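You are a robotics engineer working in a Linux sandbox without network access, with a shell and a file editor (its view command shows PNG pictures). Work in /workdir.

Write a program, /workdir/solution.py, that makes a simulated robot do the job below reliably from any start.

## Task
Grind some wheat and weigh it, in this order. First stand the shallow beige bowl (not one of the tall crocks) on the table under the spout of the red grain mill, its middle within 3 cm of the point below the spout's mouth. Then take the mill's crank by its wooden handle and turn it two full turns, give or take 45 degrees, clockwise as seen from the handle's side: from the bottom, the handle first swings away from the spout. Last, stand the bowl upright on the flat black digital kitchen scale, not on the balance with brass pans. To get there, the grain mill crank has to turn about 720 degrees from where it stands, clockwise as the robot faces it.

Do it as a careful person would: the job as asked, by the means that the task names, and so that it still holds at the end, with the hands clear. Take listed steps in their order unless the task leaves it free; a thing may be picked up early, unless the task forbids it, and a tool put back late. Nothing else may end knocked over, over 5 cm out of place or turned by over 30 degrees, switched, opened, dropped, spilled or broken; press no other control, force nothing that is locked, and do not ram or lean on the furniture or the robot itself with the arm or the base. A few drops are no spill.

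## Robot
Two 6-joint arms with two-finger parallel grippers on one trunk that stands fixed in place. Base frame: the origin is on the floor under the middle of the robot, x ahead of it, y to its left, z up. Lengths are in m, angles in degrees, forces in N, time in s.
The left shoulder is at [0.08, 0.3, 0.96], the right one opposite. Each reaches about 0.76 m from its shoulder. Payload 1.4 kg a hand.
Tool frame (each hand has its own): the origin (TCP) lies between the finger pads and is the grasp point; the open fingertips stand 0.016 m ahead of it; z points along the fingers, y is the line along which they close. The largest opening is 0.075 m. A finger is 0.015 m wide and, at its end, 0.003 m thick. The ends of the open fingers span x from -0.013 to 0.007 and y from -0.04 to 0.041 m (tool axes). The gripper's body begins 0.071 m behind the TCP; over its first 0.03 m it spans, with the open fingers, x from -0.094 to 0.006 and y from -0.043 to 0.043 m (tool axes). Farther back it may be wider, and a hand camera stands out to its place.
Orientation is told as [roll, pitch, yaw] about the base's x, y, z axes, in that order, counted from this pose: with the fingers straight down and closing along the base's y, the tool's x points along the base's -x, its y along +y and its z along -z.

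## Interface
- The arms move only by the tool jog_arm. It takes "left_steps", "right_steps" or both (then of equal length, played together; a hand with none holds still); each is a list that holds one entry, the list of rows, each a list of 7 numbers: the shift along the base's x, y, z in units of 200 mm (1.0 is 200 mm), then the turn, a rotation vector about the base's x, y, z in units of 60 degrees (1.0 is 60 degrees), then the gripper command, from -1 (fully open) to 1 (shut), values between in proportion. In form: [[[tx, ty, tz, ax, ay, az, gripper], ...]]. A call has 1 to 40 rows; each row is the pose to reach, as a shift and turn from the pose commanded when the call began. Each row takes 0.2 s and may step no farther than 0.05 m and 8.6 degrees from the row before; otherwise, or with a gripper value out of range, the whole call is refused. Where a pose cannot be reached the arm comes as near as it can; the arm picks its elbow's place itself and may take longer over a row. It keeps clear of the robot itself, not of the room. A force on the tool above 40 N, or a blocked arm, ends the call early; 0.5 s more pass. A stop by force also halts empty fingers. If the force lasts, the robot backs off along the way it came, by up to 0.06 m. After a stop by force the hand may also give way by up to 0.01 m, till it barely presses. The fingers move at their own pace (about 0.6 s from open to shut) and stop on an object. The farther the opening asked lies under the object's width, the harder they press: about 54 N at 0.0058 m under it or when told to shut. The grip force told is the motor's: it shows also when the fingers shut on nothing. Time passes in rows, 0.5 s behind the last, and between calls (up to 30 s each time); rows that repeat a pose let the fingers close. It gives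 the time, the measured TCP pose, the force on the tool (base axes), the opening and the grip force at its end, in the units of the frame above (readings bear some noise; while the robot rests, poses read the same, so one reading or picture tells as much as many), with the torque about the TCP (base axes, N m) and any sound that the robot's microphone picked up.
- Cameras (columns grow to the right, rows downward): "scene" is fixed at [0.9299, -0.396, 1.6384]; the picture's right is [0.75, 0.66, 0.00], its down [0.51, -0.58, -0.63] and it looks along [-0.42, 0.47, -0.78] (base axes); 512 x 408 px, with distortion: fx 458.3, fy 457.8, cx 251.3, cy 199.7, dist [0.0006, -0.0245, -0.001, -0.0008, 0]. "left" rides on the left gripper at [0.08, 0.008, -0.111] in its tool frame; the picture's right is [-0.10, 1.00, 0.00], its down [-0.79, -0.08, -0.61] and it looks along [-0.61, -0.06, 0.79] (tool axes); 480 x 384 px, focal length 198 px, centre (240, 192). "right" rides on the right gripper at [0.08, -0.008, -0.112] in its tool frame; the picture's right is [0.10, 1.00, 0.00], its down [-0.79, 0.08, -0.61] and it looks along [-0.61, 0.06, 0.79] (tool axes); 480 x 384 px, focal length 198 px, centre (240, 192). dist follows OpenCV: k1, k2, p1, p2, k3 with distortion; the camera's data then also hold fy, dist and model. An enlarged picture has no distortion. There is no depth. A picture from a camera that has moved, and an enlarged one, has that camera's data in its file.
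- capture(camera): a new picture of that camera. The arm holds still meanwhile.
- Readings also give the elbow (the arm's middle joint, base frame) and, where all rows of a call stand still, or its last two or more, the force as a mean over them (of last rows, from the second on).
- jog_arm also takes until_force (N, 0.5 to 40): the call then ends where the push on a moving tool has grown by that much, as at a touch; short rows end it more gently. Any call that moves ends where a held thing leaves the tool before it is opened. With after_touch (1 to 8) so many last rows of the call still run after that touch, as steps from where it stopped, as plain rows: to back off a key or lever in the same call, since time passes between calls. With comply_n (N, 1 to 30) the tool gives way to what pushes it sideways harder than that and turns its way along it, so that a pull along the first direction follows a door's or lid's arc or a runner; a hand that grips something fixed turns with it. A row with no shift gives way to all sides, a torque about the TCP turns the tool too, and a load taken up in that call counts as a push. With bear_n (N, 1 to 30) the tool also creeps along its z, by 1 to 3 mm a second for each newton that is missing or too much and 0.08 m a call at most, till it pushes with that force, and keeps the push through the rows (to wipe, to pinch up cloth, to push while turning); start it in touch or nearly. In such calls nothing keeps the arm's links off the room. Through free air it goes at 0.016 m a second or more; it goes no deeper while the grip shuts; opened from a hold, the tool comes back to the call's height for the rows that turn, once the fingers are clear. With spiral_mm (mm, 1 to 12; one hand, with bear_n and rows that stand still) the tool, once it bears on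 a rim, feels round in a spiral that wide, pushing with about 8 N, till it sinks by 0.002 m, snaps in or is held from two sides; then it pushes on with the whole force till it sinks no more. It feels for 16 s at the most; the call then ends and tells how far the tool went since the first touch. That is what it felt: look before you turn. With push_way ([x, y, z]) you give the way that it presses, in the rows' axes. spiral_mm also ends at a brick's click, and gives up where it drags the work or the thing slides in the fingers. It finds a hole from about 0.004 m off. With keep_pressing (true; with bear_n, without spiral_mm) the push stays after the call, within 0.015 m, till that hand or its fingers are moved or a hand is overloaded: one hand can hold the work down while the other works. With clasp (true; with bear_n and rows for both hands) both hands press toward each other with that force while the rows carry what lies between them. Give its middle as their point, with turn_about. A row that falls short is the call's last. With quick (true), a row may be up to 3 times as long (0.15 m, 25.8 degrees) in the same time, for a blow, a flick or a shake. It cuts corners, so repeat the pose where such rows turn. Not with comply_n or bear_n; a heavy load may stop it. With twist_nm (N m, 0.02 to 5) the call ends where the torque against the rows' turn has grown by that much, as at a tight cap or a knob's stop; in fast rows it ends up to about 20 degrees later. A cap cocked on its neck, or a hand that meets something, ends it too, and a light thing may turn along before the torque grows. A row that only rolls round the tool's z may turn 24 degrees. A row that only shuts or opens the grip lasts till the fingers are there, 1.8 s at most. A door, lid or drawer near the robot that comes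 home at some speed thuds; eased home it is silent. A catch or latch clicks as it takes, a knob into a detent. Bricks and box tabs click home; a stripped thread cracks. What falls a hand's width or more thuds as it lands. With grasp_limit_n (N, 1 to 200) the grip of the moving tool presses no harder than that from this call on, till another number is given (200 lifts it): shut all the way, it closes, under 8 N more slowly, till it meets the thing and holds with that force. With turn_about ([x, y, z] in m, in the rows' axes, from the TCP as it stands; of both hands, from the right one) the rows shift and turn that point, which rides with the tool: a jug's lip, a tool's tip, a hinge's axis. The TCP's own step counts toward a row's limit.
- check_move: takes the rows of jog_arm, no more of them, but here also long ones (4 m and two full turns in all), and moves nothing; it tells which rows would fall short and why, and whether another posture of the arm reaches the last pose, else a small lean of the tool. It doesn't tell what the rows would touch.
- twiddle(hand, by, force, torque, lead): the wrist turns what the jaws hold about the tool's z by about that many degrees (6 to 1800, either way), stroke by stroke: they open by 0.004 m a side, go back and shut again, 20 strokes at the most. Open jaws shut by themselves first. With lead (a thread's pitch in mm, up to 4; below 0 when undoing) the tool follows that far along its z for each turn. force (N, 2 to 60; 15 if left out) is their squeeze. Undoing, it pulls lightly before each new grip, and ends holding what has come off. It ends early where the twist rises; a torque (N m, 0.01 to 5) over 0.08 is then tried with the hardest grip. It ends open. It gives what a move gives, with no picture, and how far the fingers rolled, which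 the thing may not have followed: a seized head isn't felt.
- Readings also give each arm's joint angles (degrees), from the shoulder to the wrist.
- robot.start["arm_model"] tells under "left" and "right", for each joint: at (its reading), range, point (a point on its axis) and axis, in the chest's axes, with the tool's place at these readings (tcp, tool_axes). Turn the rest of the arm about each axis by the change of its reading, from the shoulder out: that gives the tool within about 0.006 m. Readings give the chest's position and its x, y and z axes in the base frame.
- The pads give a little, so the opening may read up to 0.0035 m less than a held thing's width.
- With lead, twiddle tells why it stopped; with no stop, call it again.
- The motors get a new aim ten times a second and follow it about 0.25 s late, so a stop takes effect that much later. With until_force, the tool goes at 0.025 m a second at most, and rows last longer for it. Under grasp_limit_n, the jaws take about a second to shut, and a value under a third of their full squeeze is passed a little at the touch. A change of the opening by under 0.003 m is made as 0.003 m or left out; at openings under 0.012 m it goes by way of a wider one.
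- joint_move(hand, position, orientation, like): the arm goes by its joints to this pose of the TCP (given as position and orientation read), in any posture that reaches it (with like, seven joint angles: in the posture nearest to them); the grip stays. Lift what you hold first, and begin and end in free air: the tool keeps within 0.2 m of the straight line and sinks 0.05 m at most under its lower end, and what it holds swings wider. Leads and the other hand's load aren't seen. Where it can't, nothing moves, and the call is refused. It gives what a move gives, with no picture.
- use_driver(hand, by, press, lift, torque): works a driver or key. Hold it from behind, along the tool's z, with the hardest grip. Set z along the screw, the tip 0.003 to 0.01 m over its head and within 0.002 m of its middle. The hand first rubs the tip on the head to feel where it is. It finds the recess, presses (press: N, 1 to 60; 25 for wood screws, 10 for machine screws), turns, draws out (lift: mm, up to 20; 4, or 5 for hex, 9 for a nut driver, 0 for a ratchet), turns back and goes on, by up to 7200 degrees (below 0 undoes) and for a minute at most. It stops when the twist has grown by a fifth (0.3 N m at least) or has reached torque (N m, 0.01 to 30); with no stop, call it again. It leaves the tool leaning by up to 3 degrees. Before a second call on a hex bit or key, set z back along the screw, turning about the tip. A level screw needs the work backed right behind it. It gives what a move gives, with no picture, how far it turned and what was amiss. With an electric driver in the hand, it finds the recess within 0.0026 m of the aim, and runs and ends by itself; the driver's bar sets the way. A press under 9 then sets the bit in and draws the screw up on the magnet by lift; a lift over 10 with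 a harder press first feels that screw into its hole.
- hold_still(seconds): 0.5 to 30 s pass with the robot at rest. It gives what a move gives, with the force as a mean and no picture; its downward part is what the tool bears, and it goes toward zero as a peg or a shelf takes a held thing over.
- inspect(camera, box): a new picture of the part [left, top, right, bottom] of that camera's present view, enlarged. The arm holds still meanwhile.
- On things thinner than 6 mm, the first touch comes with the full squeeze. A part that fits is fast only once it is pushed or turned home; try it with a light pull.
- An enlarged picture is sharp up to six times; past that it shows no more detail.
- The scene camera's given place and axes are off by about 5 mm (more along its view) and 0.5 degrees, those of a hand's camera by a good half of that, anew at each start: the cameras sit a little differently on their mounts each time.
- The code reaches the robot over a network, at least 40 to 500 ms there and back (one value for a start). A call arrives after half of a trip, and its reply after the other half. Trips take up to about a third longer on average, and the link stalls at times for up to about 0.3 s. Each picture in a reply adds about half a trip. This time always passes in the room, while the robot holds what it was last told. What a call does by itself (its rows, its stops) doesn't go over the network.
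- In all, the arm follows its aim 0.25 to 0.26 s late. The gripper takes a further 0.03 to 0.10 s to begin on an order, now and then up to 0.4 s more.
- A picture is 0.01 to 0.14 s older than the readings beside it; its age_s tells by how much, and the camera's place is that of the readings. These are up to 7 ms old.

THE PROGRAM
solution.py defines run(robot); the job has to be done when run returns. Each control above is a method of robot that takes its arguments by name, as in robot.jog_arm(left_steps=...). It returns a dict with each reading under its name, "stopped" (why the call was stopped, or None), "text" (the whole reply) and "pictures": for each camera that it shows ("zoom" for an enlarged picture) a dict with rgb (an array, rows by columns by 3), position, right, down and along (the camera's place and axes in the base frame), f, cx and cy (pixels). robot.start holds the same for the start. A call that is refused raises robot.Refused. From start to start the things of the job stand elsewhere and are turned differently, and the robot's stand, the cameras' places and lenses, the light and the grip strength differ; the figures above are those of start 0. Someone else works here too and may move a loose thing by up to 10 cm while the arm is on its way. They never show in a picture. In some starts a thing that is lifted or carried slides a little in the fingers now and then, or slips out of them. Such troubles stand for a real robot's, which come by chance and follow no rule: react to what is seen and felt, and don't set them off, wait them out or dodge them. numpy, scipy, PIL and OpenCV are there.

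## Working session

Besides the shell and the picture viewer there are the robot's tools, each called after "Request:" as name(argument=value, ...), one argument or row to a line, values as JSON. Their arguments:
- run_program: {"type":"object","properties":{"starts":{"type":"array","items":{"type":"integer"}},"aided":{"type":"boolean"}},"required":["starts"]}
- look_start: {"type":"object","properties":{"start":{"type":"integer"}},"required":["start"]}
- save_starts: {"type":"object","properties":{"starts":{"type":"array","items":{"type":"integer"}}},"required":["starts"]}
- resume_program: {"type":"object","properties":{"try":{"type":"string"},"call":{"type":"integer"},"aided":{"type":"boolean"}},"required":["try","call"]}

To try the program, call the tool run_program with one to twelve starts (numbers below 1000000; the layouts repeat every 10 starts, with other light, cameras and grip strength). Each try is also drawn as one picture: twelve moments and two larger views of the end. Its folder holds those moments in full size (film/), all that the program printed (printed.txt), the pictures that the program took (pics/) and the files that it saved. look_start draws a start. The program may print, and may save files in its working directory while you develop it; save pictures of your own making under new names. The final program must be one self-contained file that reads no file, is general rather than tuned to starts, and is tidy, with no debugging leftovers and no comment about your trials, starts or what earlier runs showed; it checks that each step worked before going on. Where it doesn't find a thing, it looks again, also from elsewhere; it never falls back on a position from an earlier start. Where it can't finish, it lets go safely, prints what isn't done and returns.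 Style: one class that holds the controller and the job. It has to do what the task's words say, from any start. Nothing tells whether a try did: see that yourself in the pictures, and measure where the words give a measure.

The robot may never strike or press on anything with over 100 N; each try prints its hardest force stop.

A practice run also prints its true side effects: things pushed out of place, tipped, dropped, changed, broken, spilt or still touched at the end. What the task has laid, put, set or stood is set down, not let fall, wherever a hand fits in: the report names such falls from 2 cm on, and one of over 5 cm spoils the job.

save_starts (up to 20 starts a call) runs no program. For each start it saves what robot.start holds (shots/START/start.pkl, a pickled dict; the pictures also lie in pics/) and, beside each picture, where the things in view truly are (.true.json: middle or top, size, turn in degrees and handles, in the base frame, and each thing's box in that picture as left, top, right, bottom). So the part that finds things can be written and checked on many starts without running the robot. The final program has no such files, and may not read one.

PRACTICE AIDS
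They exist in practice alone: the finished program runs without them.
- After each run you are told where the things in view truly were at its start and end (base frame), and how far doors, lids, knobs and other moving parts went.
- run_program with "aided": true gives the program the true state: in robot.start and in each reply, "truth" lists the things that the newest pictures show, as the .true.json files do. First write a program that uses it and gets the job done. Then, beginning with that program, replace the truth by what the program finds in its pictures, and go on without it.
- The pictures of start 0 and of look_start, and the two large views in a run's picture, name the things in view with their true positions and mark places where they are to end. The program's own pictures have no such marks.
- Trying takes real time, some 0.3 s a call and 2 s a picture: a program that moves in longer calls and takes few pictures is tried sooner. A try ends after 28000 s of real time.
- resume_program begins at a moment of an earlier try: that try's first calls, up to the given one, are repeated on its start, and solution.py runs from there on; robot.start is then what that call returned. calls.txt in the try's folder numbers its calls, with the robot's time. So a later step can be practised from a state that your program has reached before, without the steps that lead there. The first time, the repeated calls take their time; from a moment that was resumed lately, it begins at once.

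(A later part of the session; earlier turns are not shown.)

View /workdir/pics/mont.png

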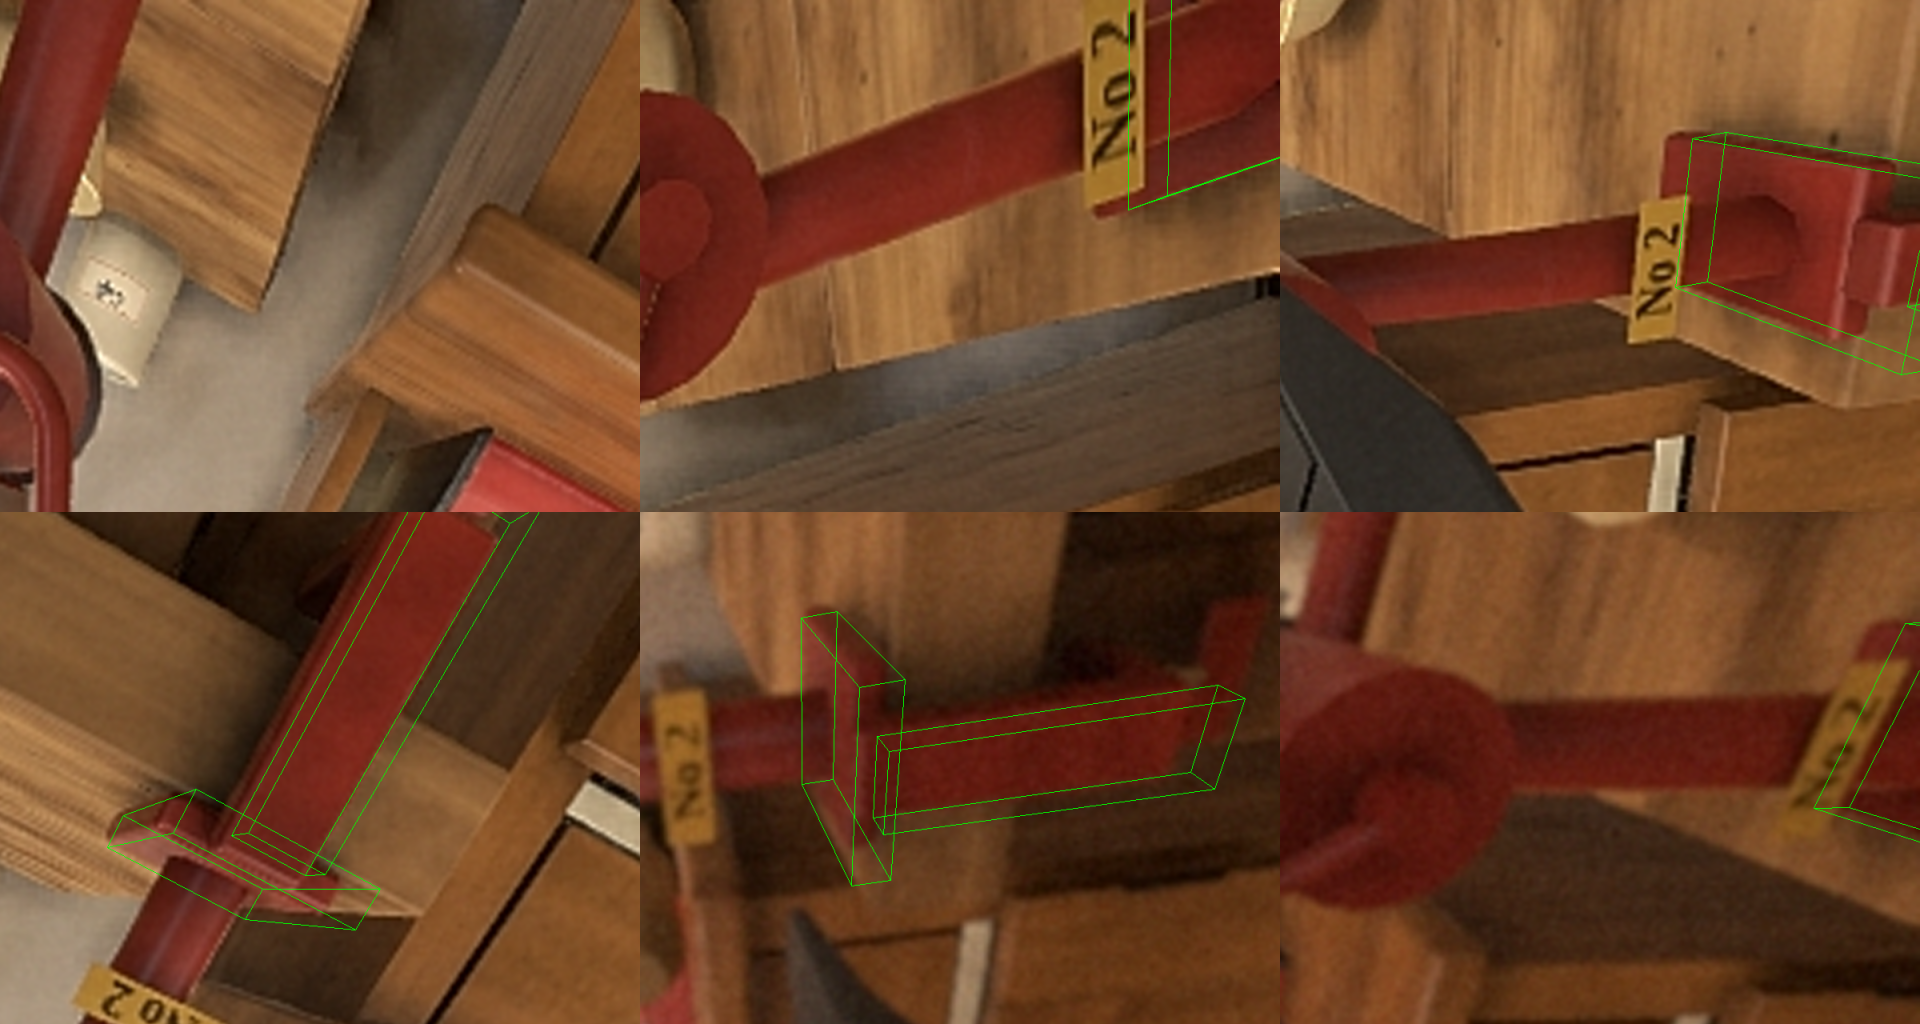

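```bash
cd /workdir/dev; ls -la; wc -l p*.py; cat p1_head.py
```

```text
total 356
drwxr-xr-x 3 agent agent  4096 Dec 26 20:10 .
drwxr-xr-x 8 agent agent  4096 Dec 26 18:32 ..
drwxr-xr-x 2 agent agent  4096 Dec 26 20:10 __pycache__
-rw-r--r-- 1 agent agent  2565 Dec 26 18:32 base.py
-rw-r--r-- 1 agent agent  2507 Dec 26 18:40 base2.py
-rwxr-xr-x 1 agent agent    84 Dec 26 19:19 build.sh
-rw-r--r-- 1 agent agent 97903 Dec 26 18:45 cal.pkl
-rwxr-xr-x 1 agent agent   118 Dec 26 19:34 dev.sh
-rw-r--r-- 1 agent agent  1997 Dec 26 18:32 e1.py
-rw-r--r-- 1 agent agent  1483 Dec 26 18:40 e2.py
-rw-r--r-- 1 agent agent  2156 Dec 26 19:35 fakerobot.py
-rw-r--r-- 1 agent agent  2424 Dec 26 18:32 kin.py
-rw-r--r-- 1 agent agent  4891 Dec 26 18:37 millfit.py
-rwxr-xr-x 1 agent agent   193 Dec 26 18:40 mk.sh
-rw-r--r-- 1 agent agent   714 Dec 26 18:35 mont.py
-rw-r--r-- 1 agent agent 10178 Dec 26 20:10 p1_head.py
-rw-r--r-- 1 agent agent  4690 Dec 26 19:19 p2_arm.py
-rw-r--r-- 1 agent agent 19153 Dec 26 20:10 p3_see.py
-rw-r--r-- 1 agent agent  8000 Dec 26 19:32 p4_move.py
-rw-r--r-- 1 agent agent 13703 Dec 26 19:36 p5_job.py
-rw-r--r-- 1 agent agent  5227 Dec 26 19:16 plan.py
-rw-r--r-- 1 agent agent  1997 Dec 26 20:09 replay.py
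-rw-r--r-- 1 agent agent 55724 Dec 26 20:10 sol.py
-rw-r--r-- 1 agent agent  1455 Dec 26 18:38 t1.py
-rw-r--r-- 1 agent agent   829 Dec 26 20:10 t10.py
-rw-r--r-- 1 agent agent  1231 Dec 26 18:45 t2.py
-rw-r--r-- 1 agent agent  1063 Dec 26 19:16 t3.py
-rw-r--r-- 1 agent agent  1345 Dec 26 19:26 t4.py
-rw-r--r-- 1 agent agent  1247 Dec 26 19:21 t5.py
-rw-r--r-- 1 agent agent   965 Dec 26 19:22 t6.py
-rw-r--r-- 1 agent agent  1490 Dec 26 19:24 t7.py
-rw-r--r-- 1 agent agent  1147 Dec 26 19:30 t8.py
-rw-r--r-- 1 agent agent  1247 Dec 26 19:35 t9.py
-rw-r--r-- 1 agent agent  1651 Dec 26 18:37 tri.py
-rw-r--r-- 1 agent agent   684 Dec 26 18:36 view.py
-rw-r--r-- 1 agent agent  5135 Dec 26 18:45 vis.py
-rw-r--r-- 1 agent agent  4250 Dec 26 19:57 wrap.py
-rw-r--r-- 1 agent agent   664 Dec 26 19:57 x1.py
  218 p1_head.py
   85 p2_arm.py
  331 p3_see.py
  151 p4_move.py
  263 p5_job.py
   69 plan.py
 1117 total
"""Grind wheat and weigh it: bowl under the spout, two turns of the crank, bowl onto the scale.

Poses are 4 x 4 matrices, lengths metres, angles radians. Things are found by fitting their
outlines to the scene camera's picture. Before each grip the same fit in the hand's own camera
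tells how far the hand truly is from where it is read.
"""
import cv2
import numpy as np
from scipy.optimize import least_squares
from scipy.sparse.csgraph import dijkstra
from scipy.spatial.distance import cdist
from scipy.spatial.transform import Rotation

DEG = np.pi / 180
AHEAD, LEFT, UP = np.eye(3)
SIDES = {"left": 1, "right": -1}
OTHER = {"left": "right", "right": "left"}
ROW_UNITS = np.repeat([0.2, 60 * DEG], 3)
FINGERS_DOWN = np.diag([-1.0, 1.0, -1.0])

# The arms.
UPPER_ARM, FOREARM, WRIST, HAND, TCP_OFFSET = 0.264, 0.2522, 0.074, 0.1664, 0.0438
ELBOW_STRAIGHT = 13.77 * DEG
JOINT_LOW = np.array([-148, -88, 2, -88, 8, -118]) * DEG
JOINT_HIGH = np.array([148, 118, 175, 88, 172, 118]) * DEG
JOINT_LEVER = np.array([0.55, 0.55, 0.45, 0.25, 0.2, 0.12])
PARKING = np.array([(-swing, lift, 75 - lift, 65, 90, 0)
                    for swing in (10, 35, 60, 85) for lift in (-30, -55)]) * DEG
LOOKOUTS = np.array([(swing, -20, 100, 84, 90, 0) for swing in (10, -25, 45)]) * DEG
WIDE_OPEN = 0.075
FINGER = np.array([(0.006, 0, 0.016), (-0.004, 0.003, 0.016), (0.002, 0, -0.07),
                   (-0.094, 0, -0.055), (0.002, 0.026, -0.052), (-0.094, 0.026, -0.055)])
PALM = np.array([(x, y, z) for x in (0, -0.094) for y in (-0.044, 0.044) for z in (-0.068, -0.11)])

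# Round parts are cones: (one end, other end, their radii, which end circles show as edges).
# The mill's frame: origin on the crank's axle, x along it over the table, z up.
TABLE_HEIGHT = 0.84
AXLE_HEIGHT = 0.2
MILL_CAP = ((0.109, 0, 0), (0.117, 0, 0), (0.037, 0.037), (1, 1))
HOPPER = ((0.06, 0, 0.025), (0.06, 0, 0.1255), (0.033, 0.0603), (0, 1))
MILL_FOOT = ((-0.005, -0.032, -0.21), (0.08, 0.032, -0.187))
MILL = [((-0.002, 0, 0), (0.109, 0, 0), (0.0325, 0.0325), (1, 0)), MILL_CAP,
        ((-0.024, 0, 0), (-0.002, 0, 0), (0.0085, 0.0085), (1, 0)), HOPPER,
        ((0.088, -0.0196, -0.009), (0.12, -0.09, -0.03), (0.012, 0.012), (0, 0)),
        ((0.12, -0.09, -0.03), (0.144, -0.119, -0.06), (0.012, 0.012), (0, 1)),
        ((0.045, 0, -0.19), (0.0467, 0, -0.12), (0.014, 0.014), (0, 0)),
        ((0.0467, 0, -0.12), (0.058, 0, -0.025), (0.014, 0.014), (0, 0))]
CRANK = [((-0.0814, 0, -0.12), (-0.0732, 0, -0.12), (0.0082, 0.013), (1, 1)),
         ((-0.0732, 0, -0.12), (-0.0378, 0, -0.12), (0.013, 0.012), (0, 0)),
         ((-0.0378, 0, -0.12), (-0.0186, 0, -0.12), (0.012, 0.0057), (0, 0)),
         ((-0.015, 0, 0), (-0.015, -0.016, -0.04), (0.0045, 0.0045), (0, 0)),
         ((-0.015, -0.016, -0.04), (-0.015, 0.016, -0.079), (0.0045, 0.0045), (0, 0)),
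         ((-0.015, 0.016, -0.079), (-0.015, 0, -0.12), (0.0045, 0.0045), (0, 0))]
HANDLE = np.array([-0.056, 0, -0.12])
BELOW_SPOUT = np.array([0.15, -0.124, -AXLE_HEIGHT])

# The bowl's and the scale's frames stand on the table; the scale's x points to its display.
BOWL_RADIUS, BOWL_HEIGHT, WALL_LEAN = 0.075, 0.061, 15 * DEG
BOWL_PROFILE = [(0.041, 0), (0.054, 0.01), (0.0635, 0.022), (0.0695, 0.04), (BOWL_RADIUS, 0.06)]
BOWL_BULK = [((0, 0, 0), (0, 0, BOWL_HEIGHT), (0.058, BOWL_RADIUS), (0, 0))]
SCALE_CORNER = np.array([0.11, 0.085, 0.018])
SCALE_PAN = np.array([-0.016, 0, 0.018])
SCALE_DISPLAY = np.array([0.086, -0.004, 0.018])

# Boxes to keep out of: the robot's own, and in the mill's frame the table, whatever stands at
# the back of it, and whatever adjoins its end.
TRUNK = [((-0.07, -0.45, 0), (0.16, 0.45, 0.86)), ((-0.07, -0.025, 0), (-0.02, 0.025, 2))]
TABLE = ((0.005, -3, -2), (2, 0.07, -AXLE_HEIGHT))
SURROUNDINGS = [((0.49, -3, -2), (2, 3, 0.05)), ((0.15, 0.1, -2), (2, 3, 0.3))]


def unit(vector):
    return vector / np.maximum(np.linalg.norm(vector, axis=-1, keepdims=True), 1e-12)


def shifted(vector):
    """Pose(s) that shift by the vector(s)."""
    vector = np.asarray(vector, float)
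    pose = np.tile(np.eye(4), vector.shape[:-1] + (1, 1))
    pose[..., :3, 3] = vector
    return pose


def turned(axis, angle=1.0):
    """Pose(s) that turn about the axis by the angle(s), times the axis' length."""
    vector = np.multiply.outer(angle, np.asarray(axis, float))
    pose = shifted(0 * vector)
    matrices = Rotation.from_rotvec(vector.reshape(-1, 3)).as_matrix()
    pose[..., :3, :3] = matrices.reshape(vector.shape + (3,))
    return pose


def carried(pose, points):
    """Points given in the pose's frame, in the frame around it."""
    return points @ np.swapaxes(pose[..., :3, :3], -1, -2) + (
        pose[..., None, :3, 3] if pose.ndim > 2 else pose[:3, 3])


def local(pose, points):
    """Points in the pose's own frame."""
    return (points - pose[:3, 3]) @ pose[:3, :3]


def difference(start, end):
    """The shift and the rotation vector, in base axes, from one pose to another."""
    turn = Rotation.from_matrix(end[:3, :3] @ start[:3, :3].T).as_rotvec()
    return np.r_[end[:3, 3] - start[:3, 3], turn]


def stepped(pose, step, about=None):
    """The pose shifted by step[:3] and turned by step[3:] about a point (else its origin)."""
    about = pose[:3, 3] if about is None else about
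    return shifted(about + step[:3]) @ turned(step[3:6]) @ shifted(-about) @ pose


def ramp(value, zero, one):
    return np.clip((value - zero) / (one - zero), 0, 1)


def ring(radius, height, count):
    angle = np.linspace(0, 2 * np.pi, count, endpoint=False)
    return np.column_stack([radius * np.cos(angle), radius * np.sin(angle), np.full(count, height)])


def box_gap(points, low, high):
    """Signed distance of points from a box."""
    beyond = np.maximum(np.asarray(low) - points, points - np.asarray(high))
    return np.linalg.norm(np.maximum(beyond, 0), axis=-1) + np.minimum(beyond.max(-1), 0)


def cone_gap(points, cones):
    """Signed distance of points from the nearest of some cones."""
    gap = np.full(points.shape[:-1], np.inf)
    for start, end, radii, _ in cones:
        axis = np.subtract(end, start)
        length = np.linalg.norm(axis)
        offset = points - start
        along = offset @ (axis / length)
        across = np.sqrt(np.maximum((offset * offset).sum(-1) - along * along, 0))
        side = across - np.interp(along, [0, length], radii)
        cap = np.maximum(-along, along - length)
        gap = np.minimum(gap, np.minimum(np.maximum(side, cap), 0)
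                         + np.hypot(np.maximum(side, 0), np.maximum(cap, 0)))
    return gap


def shadowed(points, eye, centres, radii):
    """Which points lie behind any of the balls, seen from the eye."""
    offset = centres - points[:, None]
    along = np.einsum("pbk,pk->pb", offset, unit(eye - points))
    return ((along > 0) & (along < np.linalg.norm(eye - points, axis=1)[:, None])
            & ((offset ** 2).sum(2) - along ** 2 < radii ** 2)).any(1)


def corners(low, high):
    return np.array(np.meshgrid(*zip(low, high))).reshape(3, -1).T


def cone_points(cone):
    """Points round both ends of a cone."""
    axis = unit(np.subtract(cone[1], cone[0]))
    aside = unit(np.cross(axis, LEFT))
    out = ring(1, 0, 10) @ np.array([aside, np.cross(axis, aside), axis])
    return np.concatenate([end + radius * out for end, radius in zip(cone[:2], cone[2])])


def placed(pose, cones):
    return [(*carried(pose, np.array(cone[:2], float)), *cone[2:]) for cone in cones]


BOWL_SURFACE = np.concatenate([ring(radius, height, 72) for radius, height in BOWL_PROFILE])
SCALE_SURFACE = np.concatenate([corner + ring(0.012, 0, 16) for corner in corners(
    (0.014, 0.014, 0) - SCALE_CORNER * [1, 1, -0.2], SCALE_CORNER - (0.014, 0.014, 0.001))])

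# Points that have each thing's colour, and points around it that don't.
SQUARE = ring(1, 0, 24) / abs(ring(1, 0, 24)).max(1, keepdims=True)
PROBES = {"mill": (np.concatenate([np.linspace(*MILL[k][:2], 4) for k in (0, 4, 5, 6, 7)]),
                   np.r_[ring(0.03, 0.1, 4), ring(0.11, 0.03, 8), ring(0.08, -0.14, 8)] + 0.055 * AHEAD),
          "bowl": (np.r_[ring(0.03, BOWL_HEIGHT, 8), ring(0.062, BOWL_HEIGHT, 16)], ring(0.092, BOWL_HEIGHT, 24)),
          "scale": (np.r_[0.5 * SQUARE[::3], SQUARE] * (SCALE_CORNER - 0.015) + 0.015 * UP,
                    SQUARE * (SCALE_CORNER + 0.02) + 0.01 * UP)}

# Pinches of the bowl's wall, by style (which finger is inside, how far the hand leans) and place
# round the rim. The hand comes and goes along the middle line of its three-cornered fingers.
PINCH_OPENING, CARRYING_HEIGHT = 0.045, 0.017
PINCHES = (turned(UP, np.arange(0, 360, 5) * DEG) @ shifted([BOWL_RADIUS - 0.002, 0, BOWL_HEIGHT])
           @ turned(LEFT, WALL_LEAN) @ shifted(-0.008 * UP) @ turned(unit(AHEAD + LEFT), np.pi)
           @ np.array([[turned(UP, flip) @ turned(LEFT, -lean * DEG) @ shifted(0.005 * AHEAD)]
                       for flip in (0, np.pi) for lean in range(5, 66, 10)]))
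OFF_THE_RIM = turned(LEFT, 22 * DEG) @ shifted(-0.08 * UP) @ turned(LEFT, -22 * DEG)

# Grips of the crank's handle from its free end, with the crank at the bottom.
HANDLE_IN_HAND = np.array([-0.012, 0, -0.01])
HANDLE_GRIPS = np.array([shifted(HANDLE) @ turned(AHEAD, roll * DEG) @ turned(LEFT, (90 + lean) * DEG)
                         @ shifted(-HANDLE_IN_HAND)
                         for roll in range(0, 360, 10) for lean in range(-20, 41, 10)])
HANDLE_LEANS = abs(np.arcsin(HANDLE_GRIPS[:, 0, 0]) / DEG + 20)
OFF_THE_HANDLE = shifted(-0.055 * UP)
FULL_TURNS = 720 * DEG


class GrindAndWeigh:
    """Finds the things, plans the arms' ways and does the job."""

    def __init__(self, robot):
        self.robot = robot
        self.reading = robot.start
        self.aim = {hand: self.read_pose(hand) for hand in SIDES}
        self.opening = dict.fromkeys(SIDES, WIDE_OPEN)
        self.error = dict.fromkeys(SIDES, (np.eye(4), np.eye(4)))
        self.lead = dict.fromkeys(SIDES, np.zeros(6))
        self.things = {}
        self.scene_shift = np.zeros(3)
        self.crank_angle = 0.0
        self.beyond_scale = []
        self.parked = set()
        self.random = np.random.default_rng(0)
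```

```bash
cd /workdir/dev; cat p2_arm.py p3_see.py
```

```text
    # ------------------------------------------------------------------ the arms' geometry

    @staticmethod
    def forward(hand, joints):
        """The tool's pose, and shoulder, elbow, the two wrist joints and the wrist motor."""
        side = SIDES[hand]
        swing, lift, elbow, pitch, bend, roll = np.moveaxis(joints[..., None], -2, 0)
        out = AHEAD * np.cos(swing) - side * LEFT * np.sin(swing)

        def leaning(angle):
            return out * np.sin(angle) + UP * np.cos(angle)

        shoulder = np.array([0.06, 0.3 * side, 0.96]) + 0.02 * out
        middle = shoulder + UPPER_ARM * leaning(lift)
        wrist = middle + FOREARM * leaning(lift + elbow - ELBOW_STRAIGHT)
        link, below = leaning(lift + elbow + pitch), leaning(lift + elbow + pitch + np.pi / 2)
        knuckle = wrist + WRIST * link
        z = link * np.sin(bend) - side * np.cross(UP, out) * np.cos(bend)
        x = below * np.cos(roll) - side * np.cross(z, below) * np.sin(roll)
        pose = shifted(knuckle + HAND * z + TCP_OFFSET * x)
        pose[..., :3, :3] = np.stack([x, np.cross(z, x), z], -1)
        return pose, (shoulder, middle, wrist, knuckle, knuckle - 0.06 * below)

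    @staticmethod
    def inverse(hand, pose):
        """The joint angles for tool pose(s), and how much reach is left over."""
        side = SIDES[hand]
        x, z = pose[..., :3, 0], pose[..., :3, 2]
        knuckle = pose[..., :3, 3] - HAND * z - TCP_OFFSET * x - [0.06, 0.3 * side, 0.96]
        out = unit(knuckle * [1, 1, 0])
        lean = (np.arctan2((z * out).sum(-1), z[..., 2]) + np.pi / 2) % (2 * np.pi) - np.pi / 2
        far = (knuckle * out).sum(-1) - 0.02 - WRIST * np.sin(lean)
        high = knuckle[..., 2] - WRIST * np.cos(lean)
        span = np.hypot(far, high)
        fold = np.arccos(np.clip((span ** 2 - UPPER_ARM ** 2 - FOREARM ** 2)
                                 / (2 * UPPER_ARM * FOREARM), -1, 1))
        lift = np.arctan2(far, high) - np.arctan2(FOREARM * np.sin(fold),
                                                  UPPER_ARM + FOREARM * np.cos(fold))
        below = out * np.cos(lean)[..., None] - UP * np.sin(lean)[..., None]
        joints = [-side * np.arctan2(out[..., 1], out[..., 0]), lift, fold + ELBOW_STRAIGHT,
                  lean - lift - fold - ELBOW_STRAIGHT,
                  np.arccos(np.clip(-side * (z * np.cross(UP, out)).sum(-1), -1, 1)),
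                  -side * np.arctan2((x * np.cross(z, below)).sum(-1), (x * below).sum(-1))]
        return np.stack(joints, -1), UPPER_ARM + FOREARM - span

    def read_pose(self, hand):
        pose = shifted(self.reading[hand + "_position"])
        turn = Rotation.from_euler("xyz", self.reading[hand + "_orientation"], degrees=True)
        pose[:3, :3] = turn.as_matrix() @ FINGERS_DOWN
        return pose

    def read_joints(self, hand):
        return np.delete(self.reading[hand + "_joint angles"], 2) * DEG

    def truly(self, hand, read):
        """Where the hand is among the things when it is read at this pose."""
        shift, turn = self.error[hand]
        return shift @ read @ turn

    def as_read(self, hand, true):
        shift, turn = self.error[hand]
        return np.linalg.inv(shift) @ true @ turn.T

    def balls(self, hand, joints, opening):
        """Centres and radii of balls that cover the arm; the last nine are its links."""
        pose, (shoulder, elbow, wrist, knuckle, motor) = self.forward(hand, joints)
        tool = [(-0.044, 0, z, 0.031) for z in (-0.1, -0.135, -0.17)]
        tool += [(x, y, -0.068, 0.016) for x in (-0.082, -0.044, -0.006) for y in (-0.03, 0, 0.03)]
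        tool += [(0.085, 0, -0.115, 0.018), (0.045, 0, -0.12, 0.01), (0.01, 0, -0.12, 0.01),
                 (-0.082, 0, -0.09, 0.016)]
        finger = [(x, 0.018, -0.049, 0.011) for x in (-0.086, -0.058, -0.03, -0.002)]
        finger += [(-0.035, 0.008, -0.024, 0.008), (0, 0.008, -0.02, 0.008),
                   (-0.014, 0.003, -0.002, 0.005), (0.002, 0.001, 0.011, 0.006)]
        tool += [(x, s * (y + opening / 2), z, r) for x, y, z, r in finger for s in (1, -1)]
        tool = np.array(tool)
        links = [motor, (wrist + motor) / 2, wrist, shoulder + 0.7 * (elbow - shoulder)]
        links += [elbow + (wrist - elbow) * part for part in (0, 0.2, 0.4, 0.6, 0.8)]
        centres = [carried(self.truly(hand, pose), tool[:, :3]),
                   np.stack(links, -2) + self.error[hand][0][:3, 3]]
        radii = np.r_[tool[:, 3], 0.038, 0.035, 0.04, 0.035, 0.05, 0.045, 0.04, 0.035, 0.035]
        return np.concatenate(centres, -2), radii

    def present_balls(self, hand):
        return self.balls(hand, self.read_joints(hand), self.opening[hand])

    # ------------------------------------------------------------------ seeing

    @staticmethod
    def project(picture, points):
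        """Pixels of points in the base frame; those behind the camera land far outside."""
        ray = points - picture["position"]
        depth = np.maximum(ray @ picture["along"], 1e-3)
        x, y = ray @ picture["right"] / depth, ray @ picture["down"] / depth
        k1, k2, p1, p2, k3 = picture.get("dist", np.zeros(5))
        square = np.minimum(x * x + y * y, 1)
        gain = 1 + square * (k1 + square * (k2 + square * k3))
        u = x * gain + 2 * p1 * x * y + p2 * (square + 2 * x * x)
        v = y * gain + 2 * p2 * x * y + p1 * (square + 2 * y * y)
        pixels = np.stack([picture["cx"] + picture["f"] * u,
                           picture["cy"] + picture.get("fy", picture["f"]) * v], -1)
        return np.where(depth[..., None] > 0.02, np.clip(pixels, -1e4, 1e4), -1e4)

    @staticmethod
    def sample(plane, pixels):
        """A picture's values at pixels, zero outside it."""
        flat = pixels.reshape(-1, 2).astype(np.float32)
        grid = np.resize(flat, (len(flat) // 512 + 1, 512, 2))
        values = cv2.remap(plane, grid, None, cv2.INTER_LINEAR)
        values = values.reshape((-1,) + plane.shape[2:])[:len(flat)]
        return values.reshape(pixels.shape[:-1] + plane.shape[2:])

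    @staticmethod
    def prepared(picture):
        """The picture with planes for finding edges, and with maps of the things' colours."""
        rgb = cv2.GaussianBlur(np.asarray(picture["rgb"], np.float32), (0, 0), 1.0)
        red, green, blue = np.moveaxis(np.log(rgb + 8), 2, 0)
        redness, yellowness, light = red - green, green - blue, (red + green + blue) / 3
        return dict(picture, planes=np.dstack([0.4 * light, 1.5 * redness, yellowness]),
                    mill=ramp(redness - yellowness, 0.05, 0.3),
                    bowl=(ramp(redness, 0.33, 0.22) * ramp(yellowness, 0.2, 0.3)
                          * ramp(yellowness, 0.7, 0.55)),
                    scale=ramp(redness + yellowness, 0.62, 0.42),
                    brass=ramp(yellowness - redness, 0.35, 0.55))

    def picture(self, camera):
        """A new picture, with the camera put where it is believed to be."""
        picture = self.prepared(self.robot.capture(camera=camera)["pictures"][camera])
        if camera == "scene":
            return dict(picture, position=picture["position"] + self.scene_shift)
        change = self.whereabouts(camera) @ np.linalg.inv(self.read_pose(camera))
        picture.update({name: change[:3, :3] @ picture[name] for name in ("right", "down", "along")},
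                       position=carried(change, picture["position"]), hand=camera)
        return dict(picture, gripper=self.gripper_mask(picture, camera, self.whereabouts(camera)))

    def gripper_mask(self, picture, hand, pose):
        """Where a hand's camera sees its own gripper."""
        finger = FINGER + self.reading[hand + "_grip_width"] / 2 * LEFT
        mask = np.zeros(picture["rgb"].shape[:2], np.float32)
        for part in (PALM, finger, finger * [1, -1, 1]):
            self.paint(mask, self.project(picture, carried(pose, part)), 1)
        return cv2.dilate(mask, np.ones((9, 9)))

    @staticmethod
    def paint(canvas, pixels, value):
        cv2.fillConvexPoly(canvas, cv2.convexHull(np.round(pixels).astype(np.int32)), value)

    @staticmethod
    def cone_outline(cones, eye, spacing):
        """Points on the cones' edges as seen from the eye, the edges' ways, and ways outward."""
        parts = []
        for start, end, radii, circles in cones:
            ends = np.array([start, end], float)
            length = np.linalg.norm(ends[1] - ends[0])
            axis = (ends[1] - ends[0]) / length
            along = (eye - ends[0]) @ axis
            toward = eye - ends[0] - along * axis
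            cosine = (radii[0] + (radii[1] - radii[0]) * along / length) / np.linalg.norm(toward)
            toward = unit(toward)
            aside = np.cross(axis, toward)
            for sign in (1, -1) if abs(cosine) < 1 else ():
                out = cosine * toward + sign * np.sqrt(1 - cosine ** 2) * aside
                first, last = ends + np.outer(radii, out)
                count = int(length / spacing) + 1
                points = first + np.outer((np.arange(count) + 0.5) / count, last - first)
                parts.append(np.broadcast_arrays(points, unit(last - first), out))
            for centre, radius, shows in zip(ends, radii, circles):
                if shows:
                    out = ring(1, 0, max(12, int(2 * np.pi * radius / spacing)))
                    out = out @ np.array([toward, aside, axis])
                    parts.append((centre + radius * out, np.cross(axis, out), out))
        return np.concatenate(parts, 1)

    @staticmethod
    def hull_outline(surface, eye, spacing):
        """As cone_outline, for the silhouette of a convex thing given by points on its surface."""
        along = unit(surface.mean(0) - eye)
        aside = unit(np.cross(along, [0.01, 0, 1]))
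        rays = (surface - eye) @ np.array([aside, np.cross(along, aside), along]).T
        loop = surface[cv2.convexHull(np.float32(rays[:, :2] / rays[:, 2:]), returnPoints=False)[:, 0]]
        loop = np.r_[loop, loop[:1]]
        length = np.r_[0, np.linalg.norm(np.diff(loop, axis=0), axis=1).cumsum()]
        points = np.column_stack([np.interp(np.arange(0, length[-1], spacing), length, column)
                                  for column in loop.T])
        ways = unit(np.roll(points, -1, 0) - np.roll(points, 1, 0))
        return np.array([points, ways, unit(points - surface.mean(0))])

    def outline(self, picture, name, pose, crank_angle):
        """A thing's edges that the camera can see: points in the thing's frame, their pixels,
        the outward normals there, which points are the crank's, and the share that is in view."""
        eye = local(pose, picture["position"])
        crank = placed(turned(AHEAD, crank_angle), CRANK)
        if name == "mill":
            edges = [self.cone_outline(cones, eye, 0.004) for cones in (MILL, crank)]
        elif name == "bowl":
            edges = [self.hull_outline(BOWL_SURFACE, eye, 0.005)]
            rim = ring(BOWL_RADIUS, BOWL_HEIGHT - 0.001, 90)
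            out = unit(rim * [1, 1, 0])
            near = ((eye - rim) * (out - WALL_LEAN * UP)).sum(1) > 0.03
            edges.append(np.array([rim, np.cross(UP, out), out])[:, near])
        else:
            edges = [self.hull_outline(SCALE_SURFACE, eye, 0.005)]
        fixed = edges[0].shape[1] if name == "mill" else np.inf
        edges = np.concatenate(edges, 1)
        solids = MILL + crank if name == "mill" else []
        points, ways, outward = edges
        steps = np.r_[0:0.02:0.004, 0.02:0.26:0.012] / 0.26
        sight = (eye - points) * np.minimum(1, 0.26 / np.linalg.norm(eye - points, axis=1))[:, None]
        rays = points[:, None] + sight[:, None] * steps[:, None]
        facing = cone_gap(rays, solids).min(1) > -0.0007
        world = carried(pose, points)
        pixels = self.project(picture, world)
        seen = facing & ((pixels > 4) & (pixels < np.array(picture["rgb"].shape[1::-1]) - 5)).all(1)
        if name != "mill" and "mill" in self.things:
            seen &= cone_gap(local(self.things["mill"], carried(pose, rays)), MILL).min(1) > 0.002
        if name == "scale":
            seen &= self.sample(picture["brass"], pixels) < 0.5
            if "bowl" in self.things:
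                seen &= cone_gap(local(self.things["bowl"], carried(pose, rays)), BOWL_BULK).min(1) > 0.004
        seen &= ~self.hidden(picture, world, pixels)
        tangent = unit(self.project(picture, carried(pose, points + 1e-4 * ways)) - pixels)
        normal = tangent[:, ::-1] * [1, -1]
        away = self.project(picture, carried(pose, points + 1e-4 * outward)) - pixels
        normal *= np.where((normal * away).sum(1) < 0, -1, 1)[:, None]
        moving = np.arange(len(points)) >= fixed
        share = seen.sum() / max(facing.sum(), 1)
        return points[seen], pixels[seen], normal[seen], moving[seen], share

    def hidden(self, picture, points, pixels):
        """Which points the robot hides from the camera."""
        hidden = np.zeros(len(points), bool)
        if "gripper" in picture:
            hidden |= self.sample(picture["gripper"], pixels) > 0
        for hand in SIDES:
            if hand != picture.get("hand"):
                centres, radii = self.present_balls(hand)
                hidden |= shadowed(points, picture["position"], centres, radii + 0.008)
        return hidden

    def find_edges(self, picture, pixels, normals, reach):
        """How far along each normal the nearest clear edge lies, and how clear it is."""
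        steps = np.arange(-reach - 2.0, reach + 2.5)
        profile = self.sample(picture["planes"], pixels[:, None] + normals[:, None] * steps[:, None])
        slope = np.linalg.norm(profile[:, 2:] - profile[:, :-2], axis=2)
        steps = steps[1:-1]
        liking = np.minimum(slope, 0.12 + 0.2 * slope) * np.exp(-0.5 * (steps / reach) ** 2)
        best = np.clip(liking.argmax(1), 1, len(steps) - 2)
        before, peak, after = (slope[np.arange(len(best)), best + k] for k in (-1, 0, 1))
        fine = 0.5 * (before - after) / np.minimum(before - 2 * peak + after, -1e-6)
        return steps[best] + np.clip(fine, -1, 1), peak

    def fit(self, picture, name, guess, spread, about=None, step=None, reaches=(8, 6, 4, 3, 2)):
        """Fit a thing's outline to the picture by a step from the guess: shift, turn and turn of
        the crank, each likely within its spread. Gives the share of edges that match, and the step."""
        step = np.zeros(7) if step is None else step
        match = 0.0
        for reach in reaches:
            start = step[6]
            points, pixels, normals, moving, share = self.outline(
                picture, name, stepped(guess, step, about), self.crank_angle + start)
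            if share < 0.25:
                return 0.0, step
            distance, strength = self.find_edges(picture, pixels, normals, reach)
            found = pixels + normals * distance[:, None]
            match = np.mean((abs(distance) < 1.3) & (strength > 0.045))

            def misfit(trial):
                moved = np.where(moving[:, None], carried(turned(AHEAD, trial[6] - start), points), points)
                drawn = self.project(picture, carried(stepped(guess, trial, about), moved))
                miss = ((drawn - found) * normals).sum(1) / max(1.0, reach / 3)
                tamed = np.sign(miss) * np.sqrt(np.log1p(miss ** 2))
                return np.r_[0.7 * tamed * np.minimum(strength / 0.08, 1), trial / spread]

            step = least_squares(misfit, step, x_scale=spread, max_nfev=5).x
        return match, step

    def on_table(self, points, margin):
        """Whether points lie over the table, to whose corner the mill is clamped."""
        inward = local(self.things["mill"], points)
        return (inward[..., 0] > margin) & (inward[..., 1] < 0.06 - margin)

    def mill_overlaps(self, picture, poses):
        """How well the mill's red parts, drawn at each pose, cover what is red in the picture."""
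        parts = [corners(*MILL_FOOT)] + [cone_points(cone) for cone in MILL + CRANK[3:]]
        red = [1] + [int(cone not in (MILL_CAP, HOPPER)) for cone in MILL] + [1] * 3
        middles = np.array([part.mean(0) for part in parts])
        bounds = np.cumsum([0] + [len(part) for part in parts])
        overlaps = []
        for pose, pixels in zip(poses, self.project(picture, carried(poses, np.concatenate(parts)))):
            canvas = np.zeros(picture["mill"].shape, np.float32)
            for k in np.argsort(-np.linalg.norm(middles - local(pose, picture["position"]), axis=1)):
                self.paint(canvas, pixels[bounds[k]:bounds[k + 1]], red[k])
            overlaps.append(np.vdot(canvas, picture["mill"]) - 0.5 * cv2.countNonZero(canvas))
        return np.array(overlaps)

    def colour_score(self, picture, name, poses):
        """How much more of its colour there is within a thing at each pose than around it."""
        inside, outside = (self.project(picture, carried(poses, probes)) for probes in PROBES[name])
        score = self.sample(picture[name], inside).mean(-1) - self.sample(picture[name], outside).mean(-1)
        if name == "bowl":
            light = [np.median(self.sample(picture["planes"], pixels)[..., 0], -1) for pixels in (inside, outside)]
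            score = score * ramp(light[0] - light[1], -0.05, 0.08)
        return score

    def guesses(self, picture, name):
        """A few upright poses within reach at which the picture has the thing's colours."""
        height = TABLE_HEIGHT + AXLE_HEIGHT * (name == "mill")
        yaws = {"mill": range(-100, 101, 8), "bowl": [0], "scale": range(0, 180, 10)}[name]
        places = np.mgrid[0:1.1:0.008, -1.1:1.1:0.008, height:height + 1].reshape(3, -1).T
        places = places[np.hypot(places[:, 0] - 0.06, abs(places[:, 1]) - 0.3) < 1.0]
        if name != "mill":
            places = places[self.on_table(places, 0.03)]
        nearby = cv2.dilate(picture[name], np.ones((25, 25)))
        middles = self.project(picture, places + PROBES[name][0].mean(0) * UP)
        places = places[self.sample(nearby, middles) > 0.7]
        if len(places) == 0:
            return []
        poses = shifted(places) @ turned(UP, np.array(yaws) * DEG)[:, None]
        scores = np.array([self.colour_score(picture, name, row) for row in poses])
        poses = poses.reshape(-1, 4, 4)[np.argsort(-scores, axis=None)[:1200]]
        if name == "mill":
            poses = poses[np.argsort(-self.mill_overlaps(picture, poses))]
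        guesses = []
        while len(guesses) < 5 and len(poses):
            guesses.append(poses[0])
            poses = poses[(np.linalg.norm(poses[:, :3, 3] - poses[0, :3, 3], axis=1) > 0.025)
                          | (poses[:, :3, 0] @ poses[0, :3, 0] < np.cos(12 * DEG))]
        return guesses

    def floor_below(self, places):
        """The height of what a bowl would stand on at these places: the scale or the table."""
        if "scale" not in self.things:
            return TABLE_HEIGHT
        over = (abs(local(self.things["scale"], places))[..., :2] < SCALE_CORNER[:2]).all(-1)
        return TABLE_HEIGHT + SCALE_CORNER[2] * over

    def locate(self, picture, name, guesses=None, tilt=0.5 * DEG):
        """Look for a thing in the picture, and note its pose if it is there."""
        tilt = max(tilt, 3 * DEG * ("hand" in picture))
        spread = np.array([0.02, 0.02, 0.015, tilt, tilt, 10 * DEG, 2 * DEG])
        best, pose, rise = 0, None, 0
        for guess in self.guesses(picture, name) if guesses is None else guesses:
            match, step = self.fit(picture, name, guess, spread)
            colour = self.colour_score(picture, name, stepped(guess, step))
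            if match > 0.7 and colour > 0.15 and abs(step[2]) < 0.05 and match + colour > best:
                best, pose, rise = match + colour, stepped(guess, step), step[2]
                self.last_match, self.last_dz = match, colour / 10
        if pose is None:
            return False
        place, sight = pose[:3, 3], pose[:3, 3] - picture["position"]
        if name == "mill":
            self.scene_shift = self.scene_shift - rise * UP * ("hand" not in picture)
            pose = shifted(place - rise * UP) @ turned(UP, np.arctan2(pose[1, 0], pose[0, 0]))
        elif name == "scale":
            place = place + sight * (TABLE_HEIGHT - place[2]) / sight[2]
            both = shifted(place) @ turned(UP, np.arctan2(pose[1, 0], pose[0, 0]) + np.array([0, np.pi]))
            ends = self.project(picture, carried(both, SCALE_DISPLAY + ring(0.009, 0, 8)))
            paleness = np.median(self.sample(picture["planes"], ends), axis=1) @ [1, -2, 1]
            pose = both[paleness.argmax()]
        elif pose[2, 2] > np.cos(8 * DEG):
            pose = shifted(place + sight * (self.floor_below(place) - place[2]) / sight[2])
        self.things[name] = pose
        return True

    def crank_match(self, picture, mill, angle):
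        """How many more of the crank's edges are in the picture at this angle than are missing."""
        _, pixels, normals, moving, _ = self.outline(picture, "mill", mill, angle)
        if not moving.any():
            return 0
        distance, strength = self.find_edges(picture, pixels[moving], normals[moving], 3)
        return (2 * np.exp(-0.5 * (distance / 1.5) ** 2) * ramp(strength, 0.03, 0.08) - 0.8).sum()

    def measure(self, picture, name):
        """Fit a thing near where the hand's camera should see it: the match and the step."""
        pose, eye = self.things[name], picture["position"]
        points, _, normals, moving, share = self.outline(picture, name, pose, self.crank_angle)
        if share < 0.15:
            return 0.0, np.zeros(7)
        shifts = np.mgrid[-0.03:0.031:0.005, -0.03:0.031:0.005, -0.02:0.021:0.005].reshape(3, -1).T
        pixels = self.project(picture, carried(pose, points[~moving][::2]) + shifts[:, None])
        across = 2.5 * normals[~moving][::2]
        planes = cv2.GaussianBlur(picture["planes"], (0, 0), 1.5)
        slopes = np.linalg.norm(self.sample(planes, pixels + across) - self.sample(planes, pixels - across), axis=-1)
        scores = np.minimum(slopes, 0.2).mean(1) * (1 - (np.linalg.norm(shifts, axis=1) / 0.09) ** 2)
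        spread = np.array([0.015, 0.015, 0.012, 3 * DEG, 3 * DEG, 3 * DEG, 6 * DEG])
        fits = []
        for _ in range(4):
            shift = shifts[scores.argmax()]
            scores[np.linalg.norm(shifts - shift, axis=1) < 0.011] = 0
            fits.append(self.fit(picture, name, pose, spread, eye, np.r_[shift, np.zeros(4)], (10, 8, 6, 4, 3, 2)))
        return max(fits, key=lambda fit: fit[0] - 0.005 * ((fit[1] / spread) ** 2).sum())

    def find_crank(self, picture, mill):
        """Note the crank's angle, within half a turn of the last one known, if it can be seen."""
        angles = self.crank_angle + np.arange(-180, 180, 4) * DEG
        matches = [self.crank_match(picture, mill, angle) for angle in angles]
        if max(matches) > 15:
            self.crank_angle = angles[np.argmax(matches)]
        return max(matches) > 15

    def correct(self, hand, name):
        """Look at a thing with the hand's camera and learn from it where the hand truly is."""
        picture = self.picture(hand)
        match, step = self.measure(picture, name)
        if match < 0.62:
            return False
        seen = stepped(self.things[name], step, picture["position"])
        if name == "mill":
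            self.crank_angle += step[6]
            if not self.find_crank(picture, seen):
                return False
        read = self.read_pose(hand)
        true = self.things[name] @ np.linalg.inv(seen) @ self.truly(hand, read)
        shift = shifted(true[:3, 3] - read[:3, 3])
        self.error[hand] = shift, np.linalg.inv(shift @ read) @ true
        return True
```

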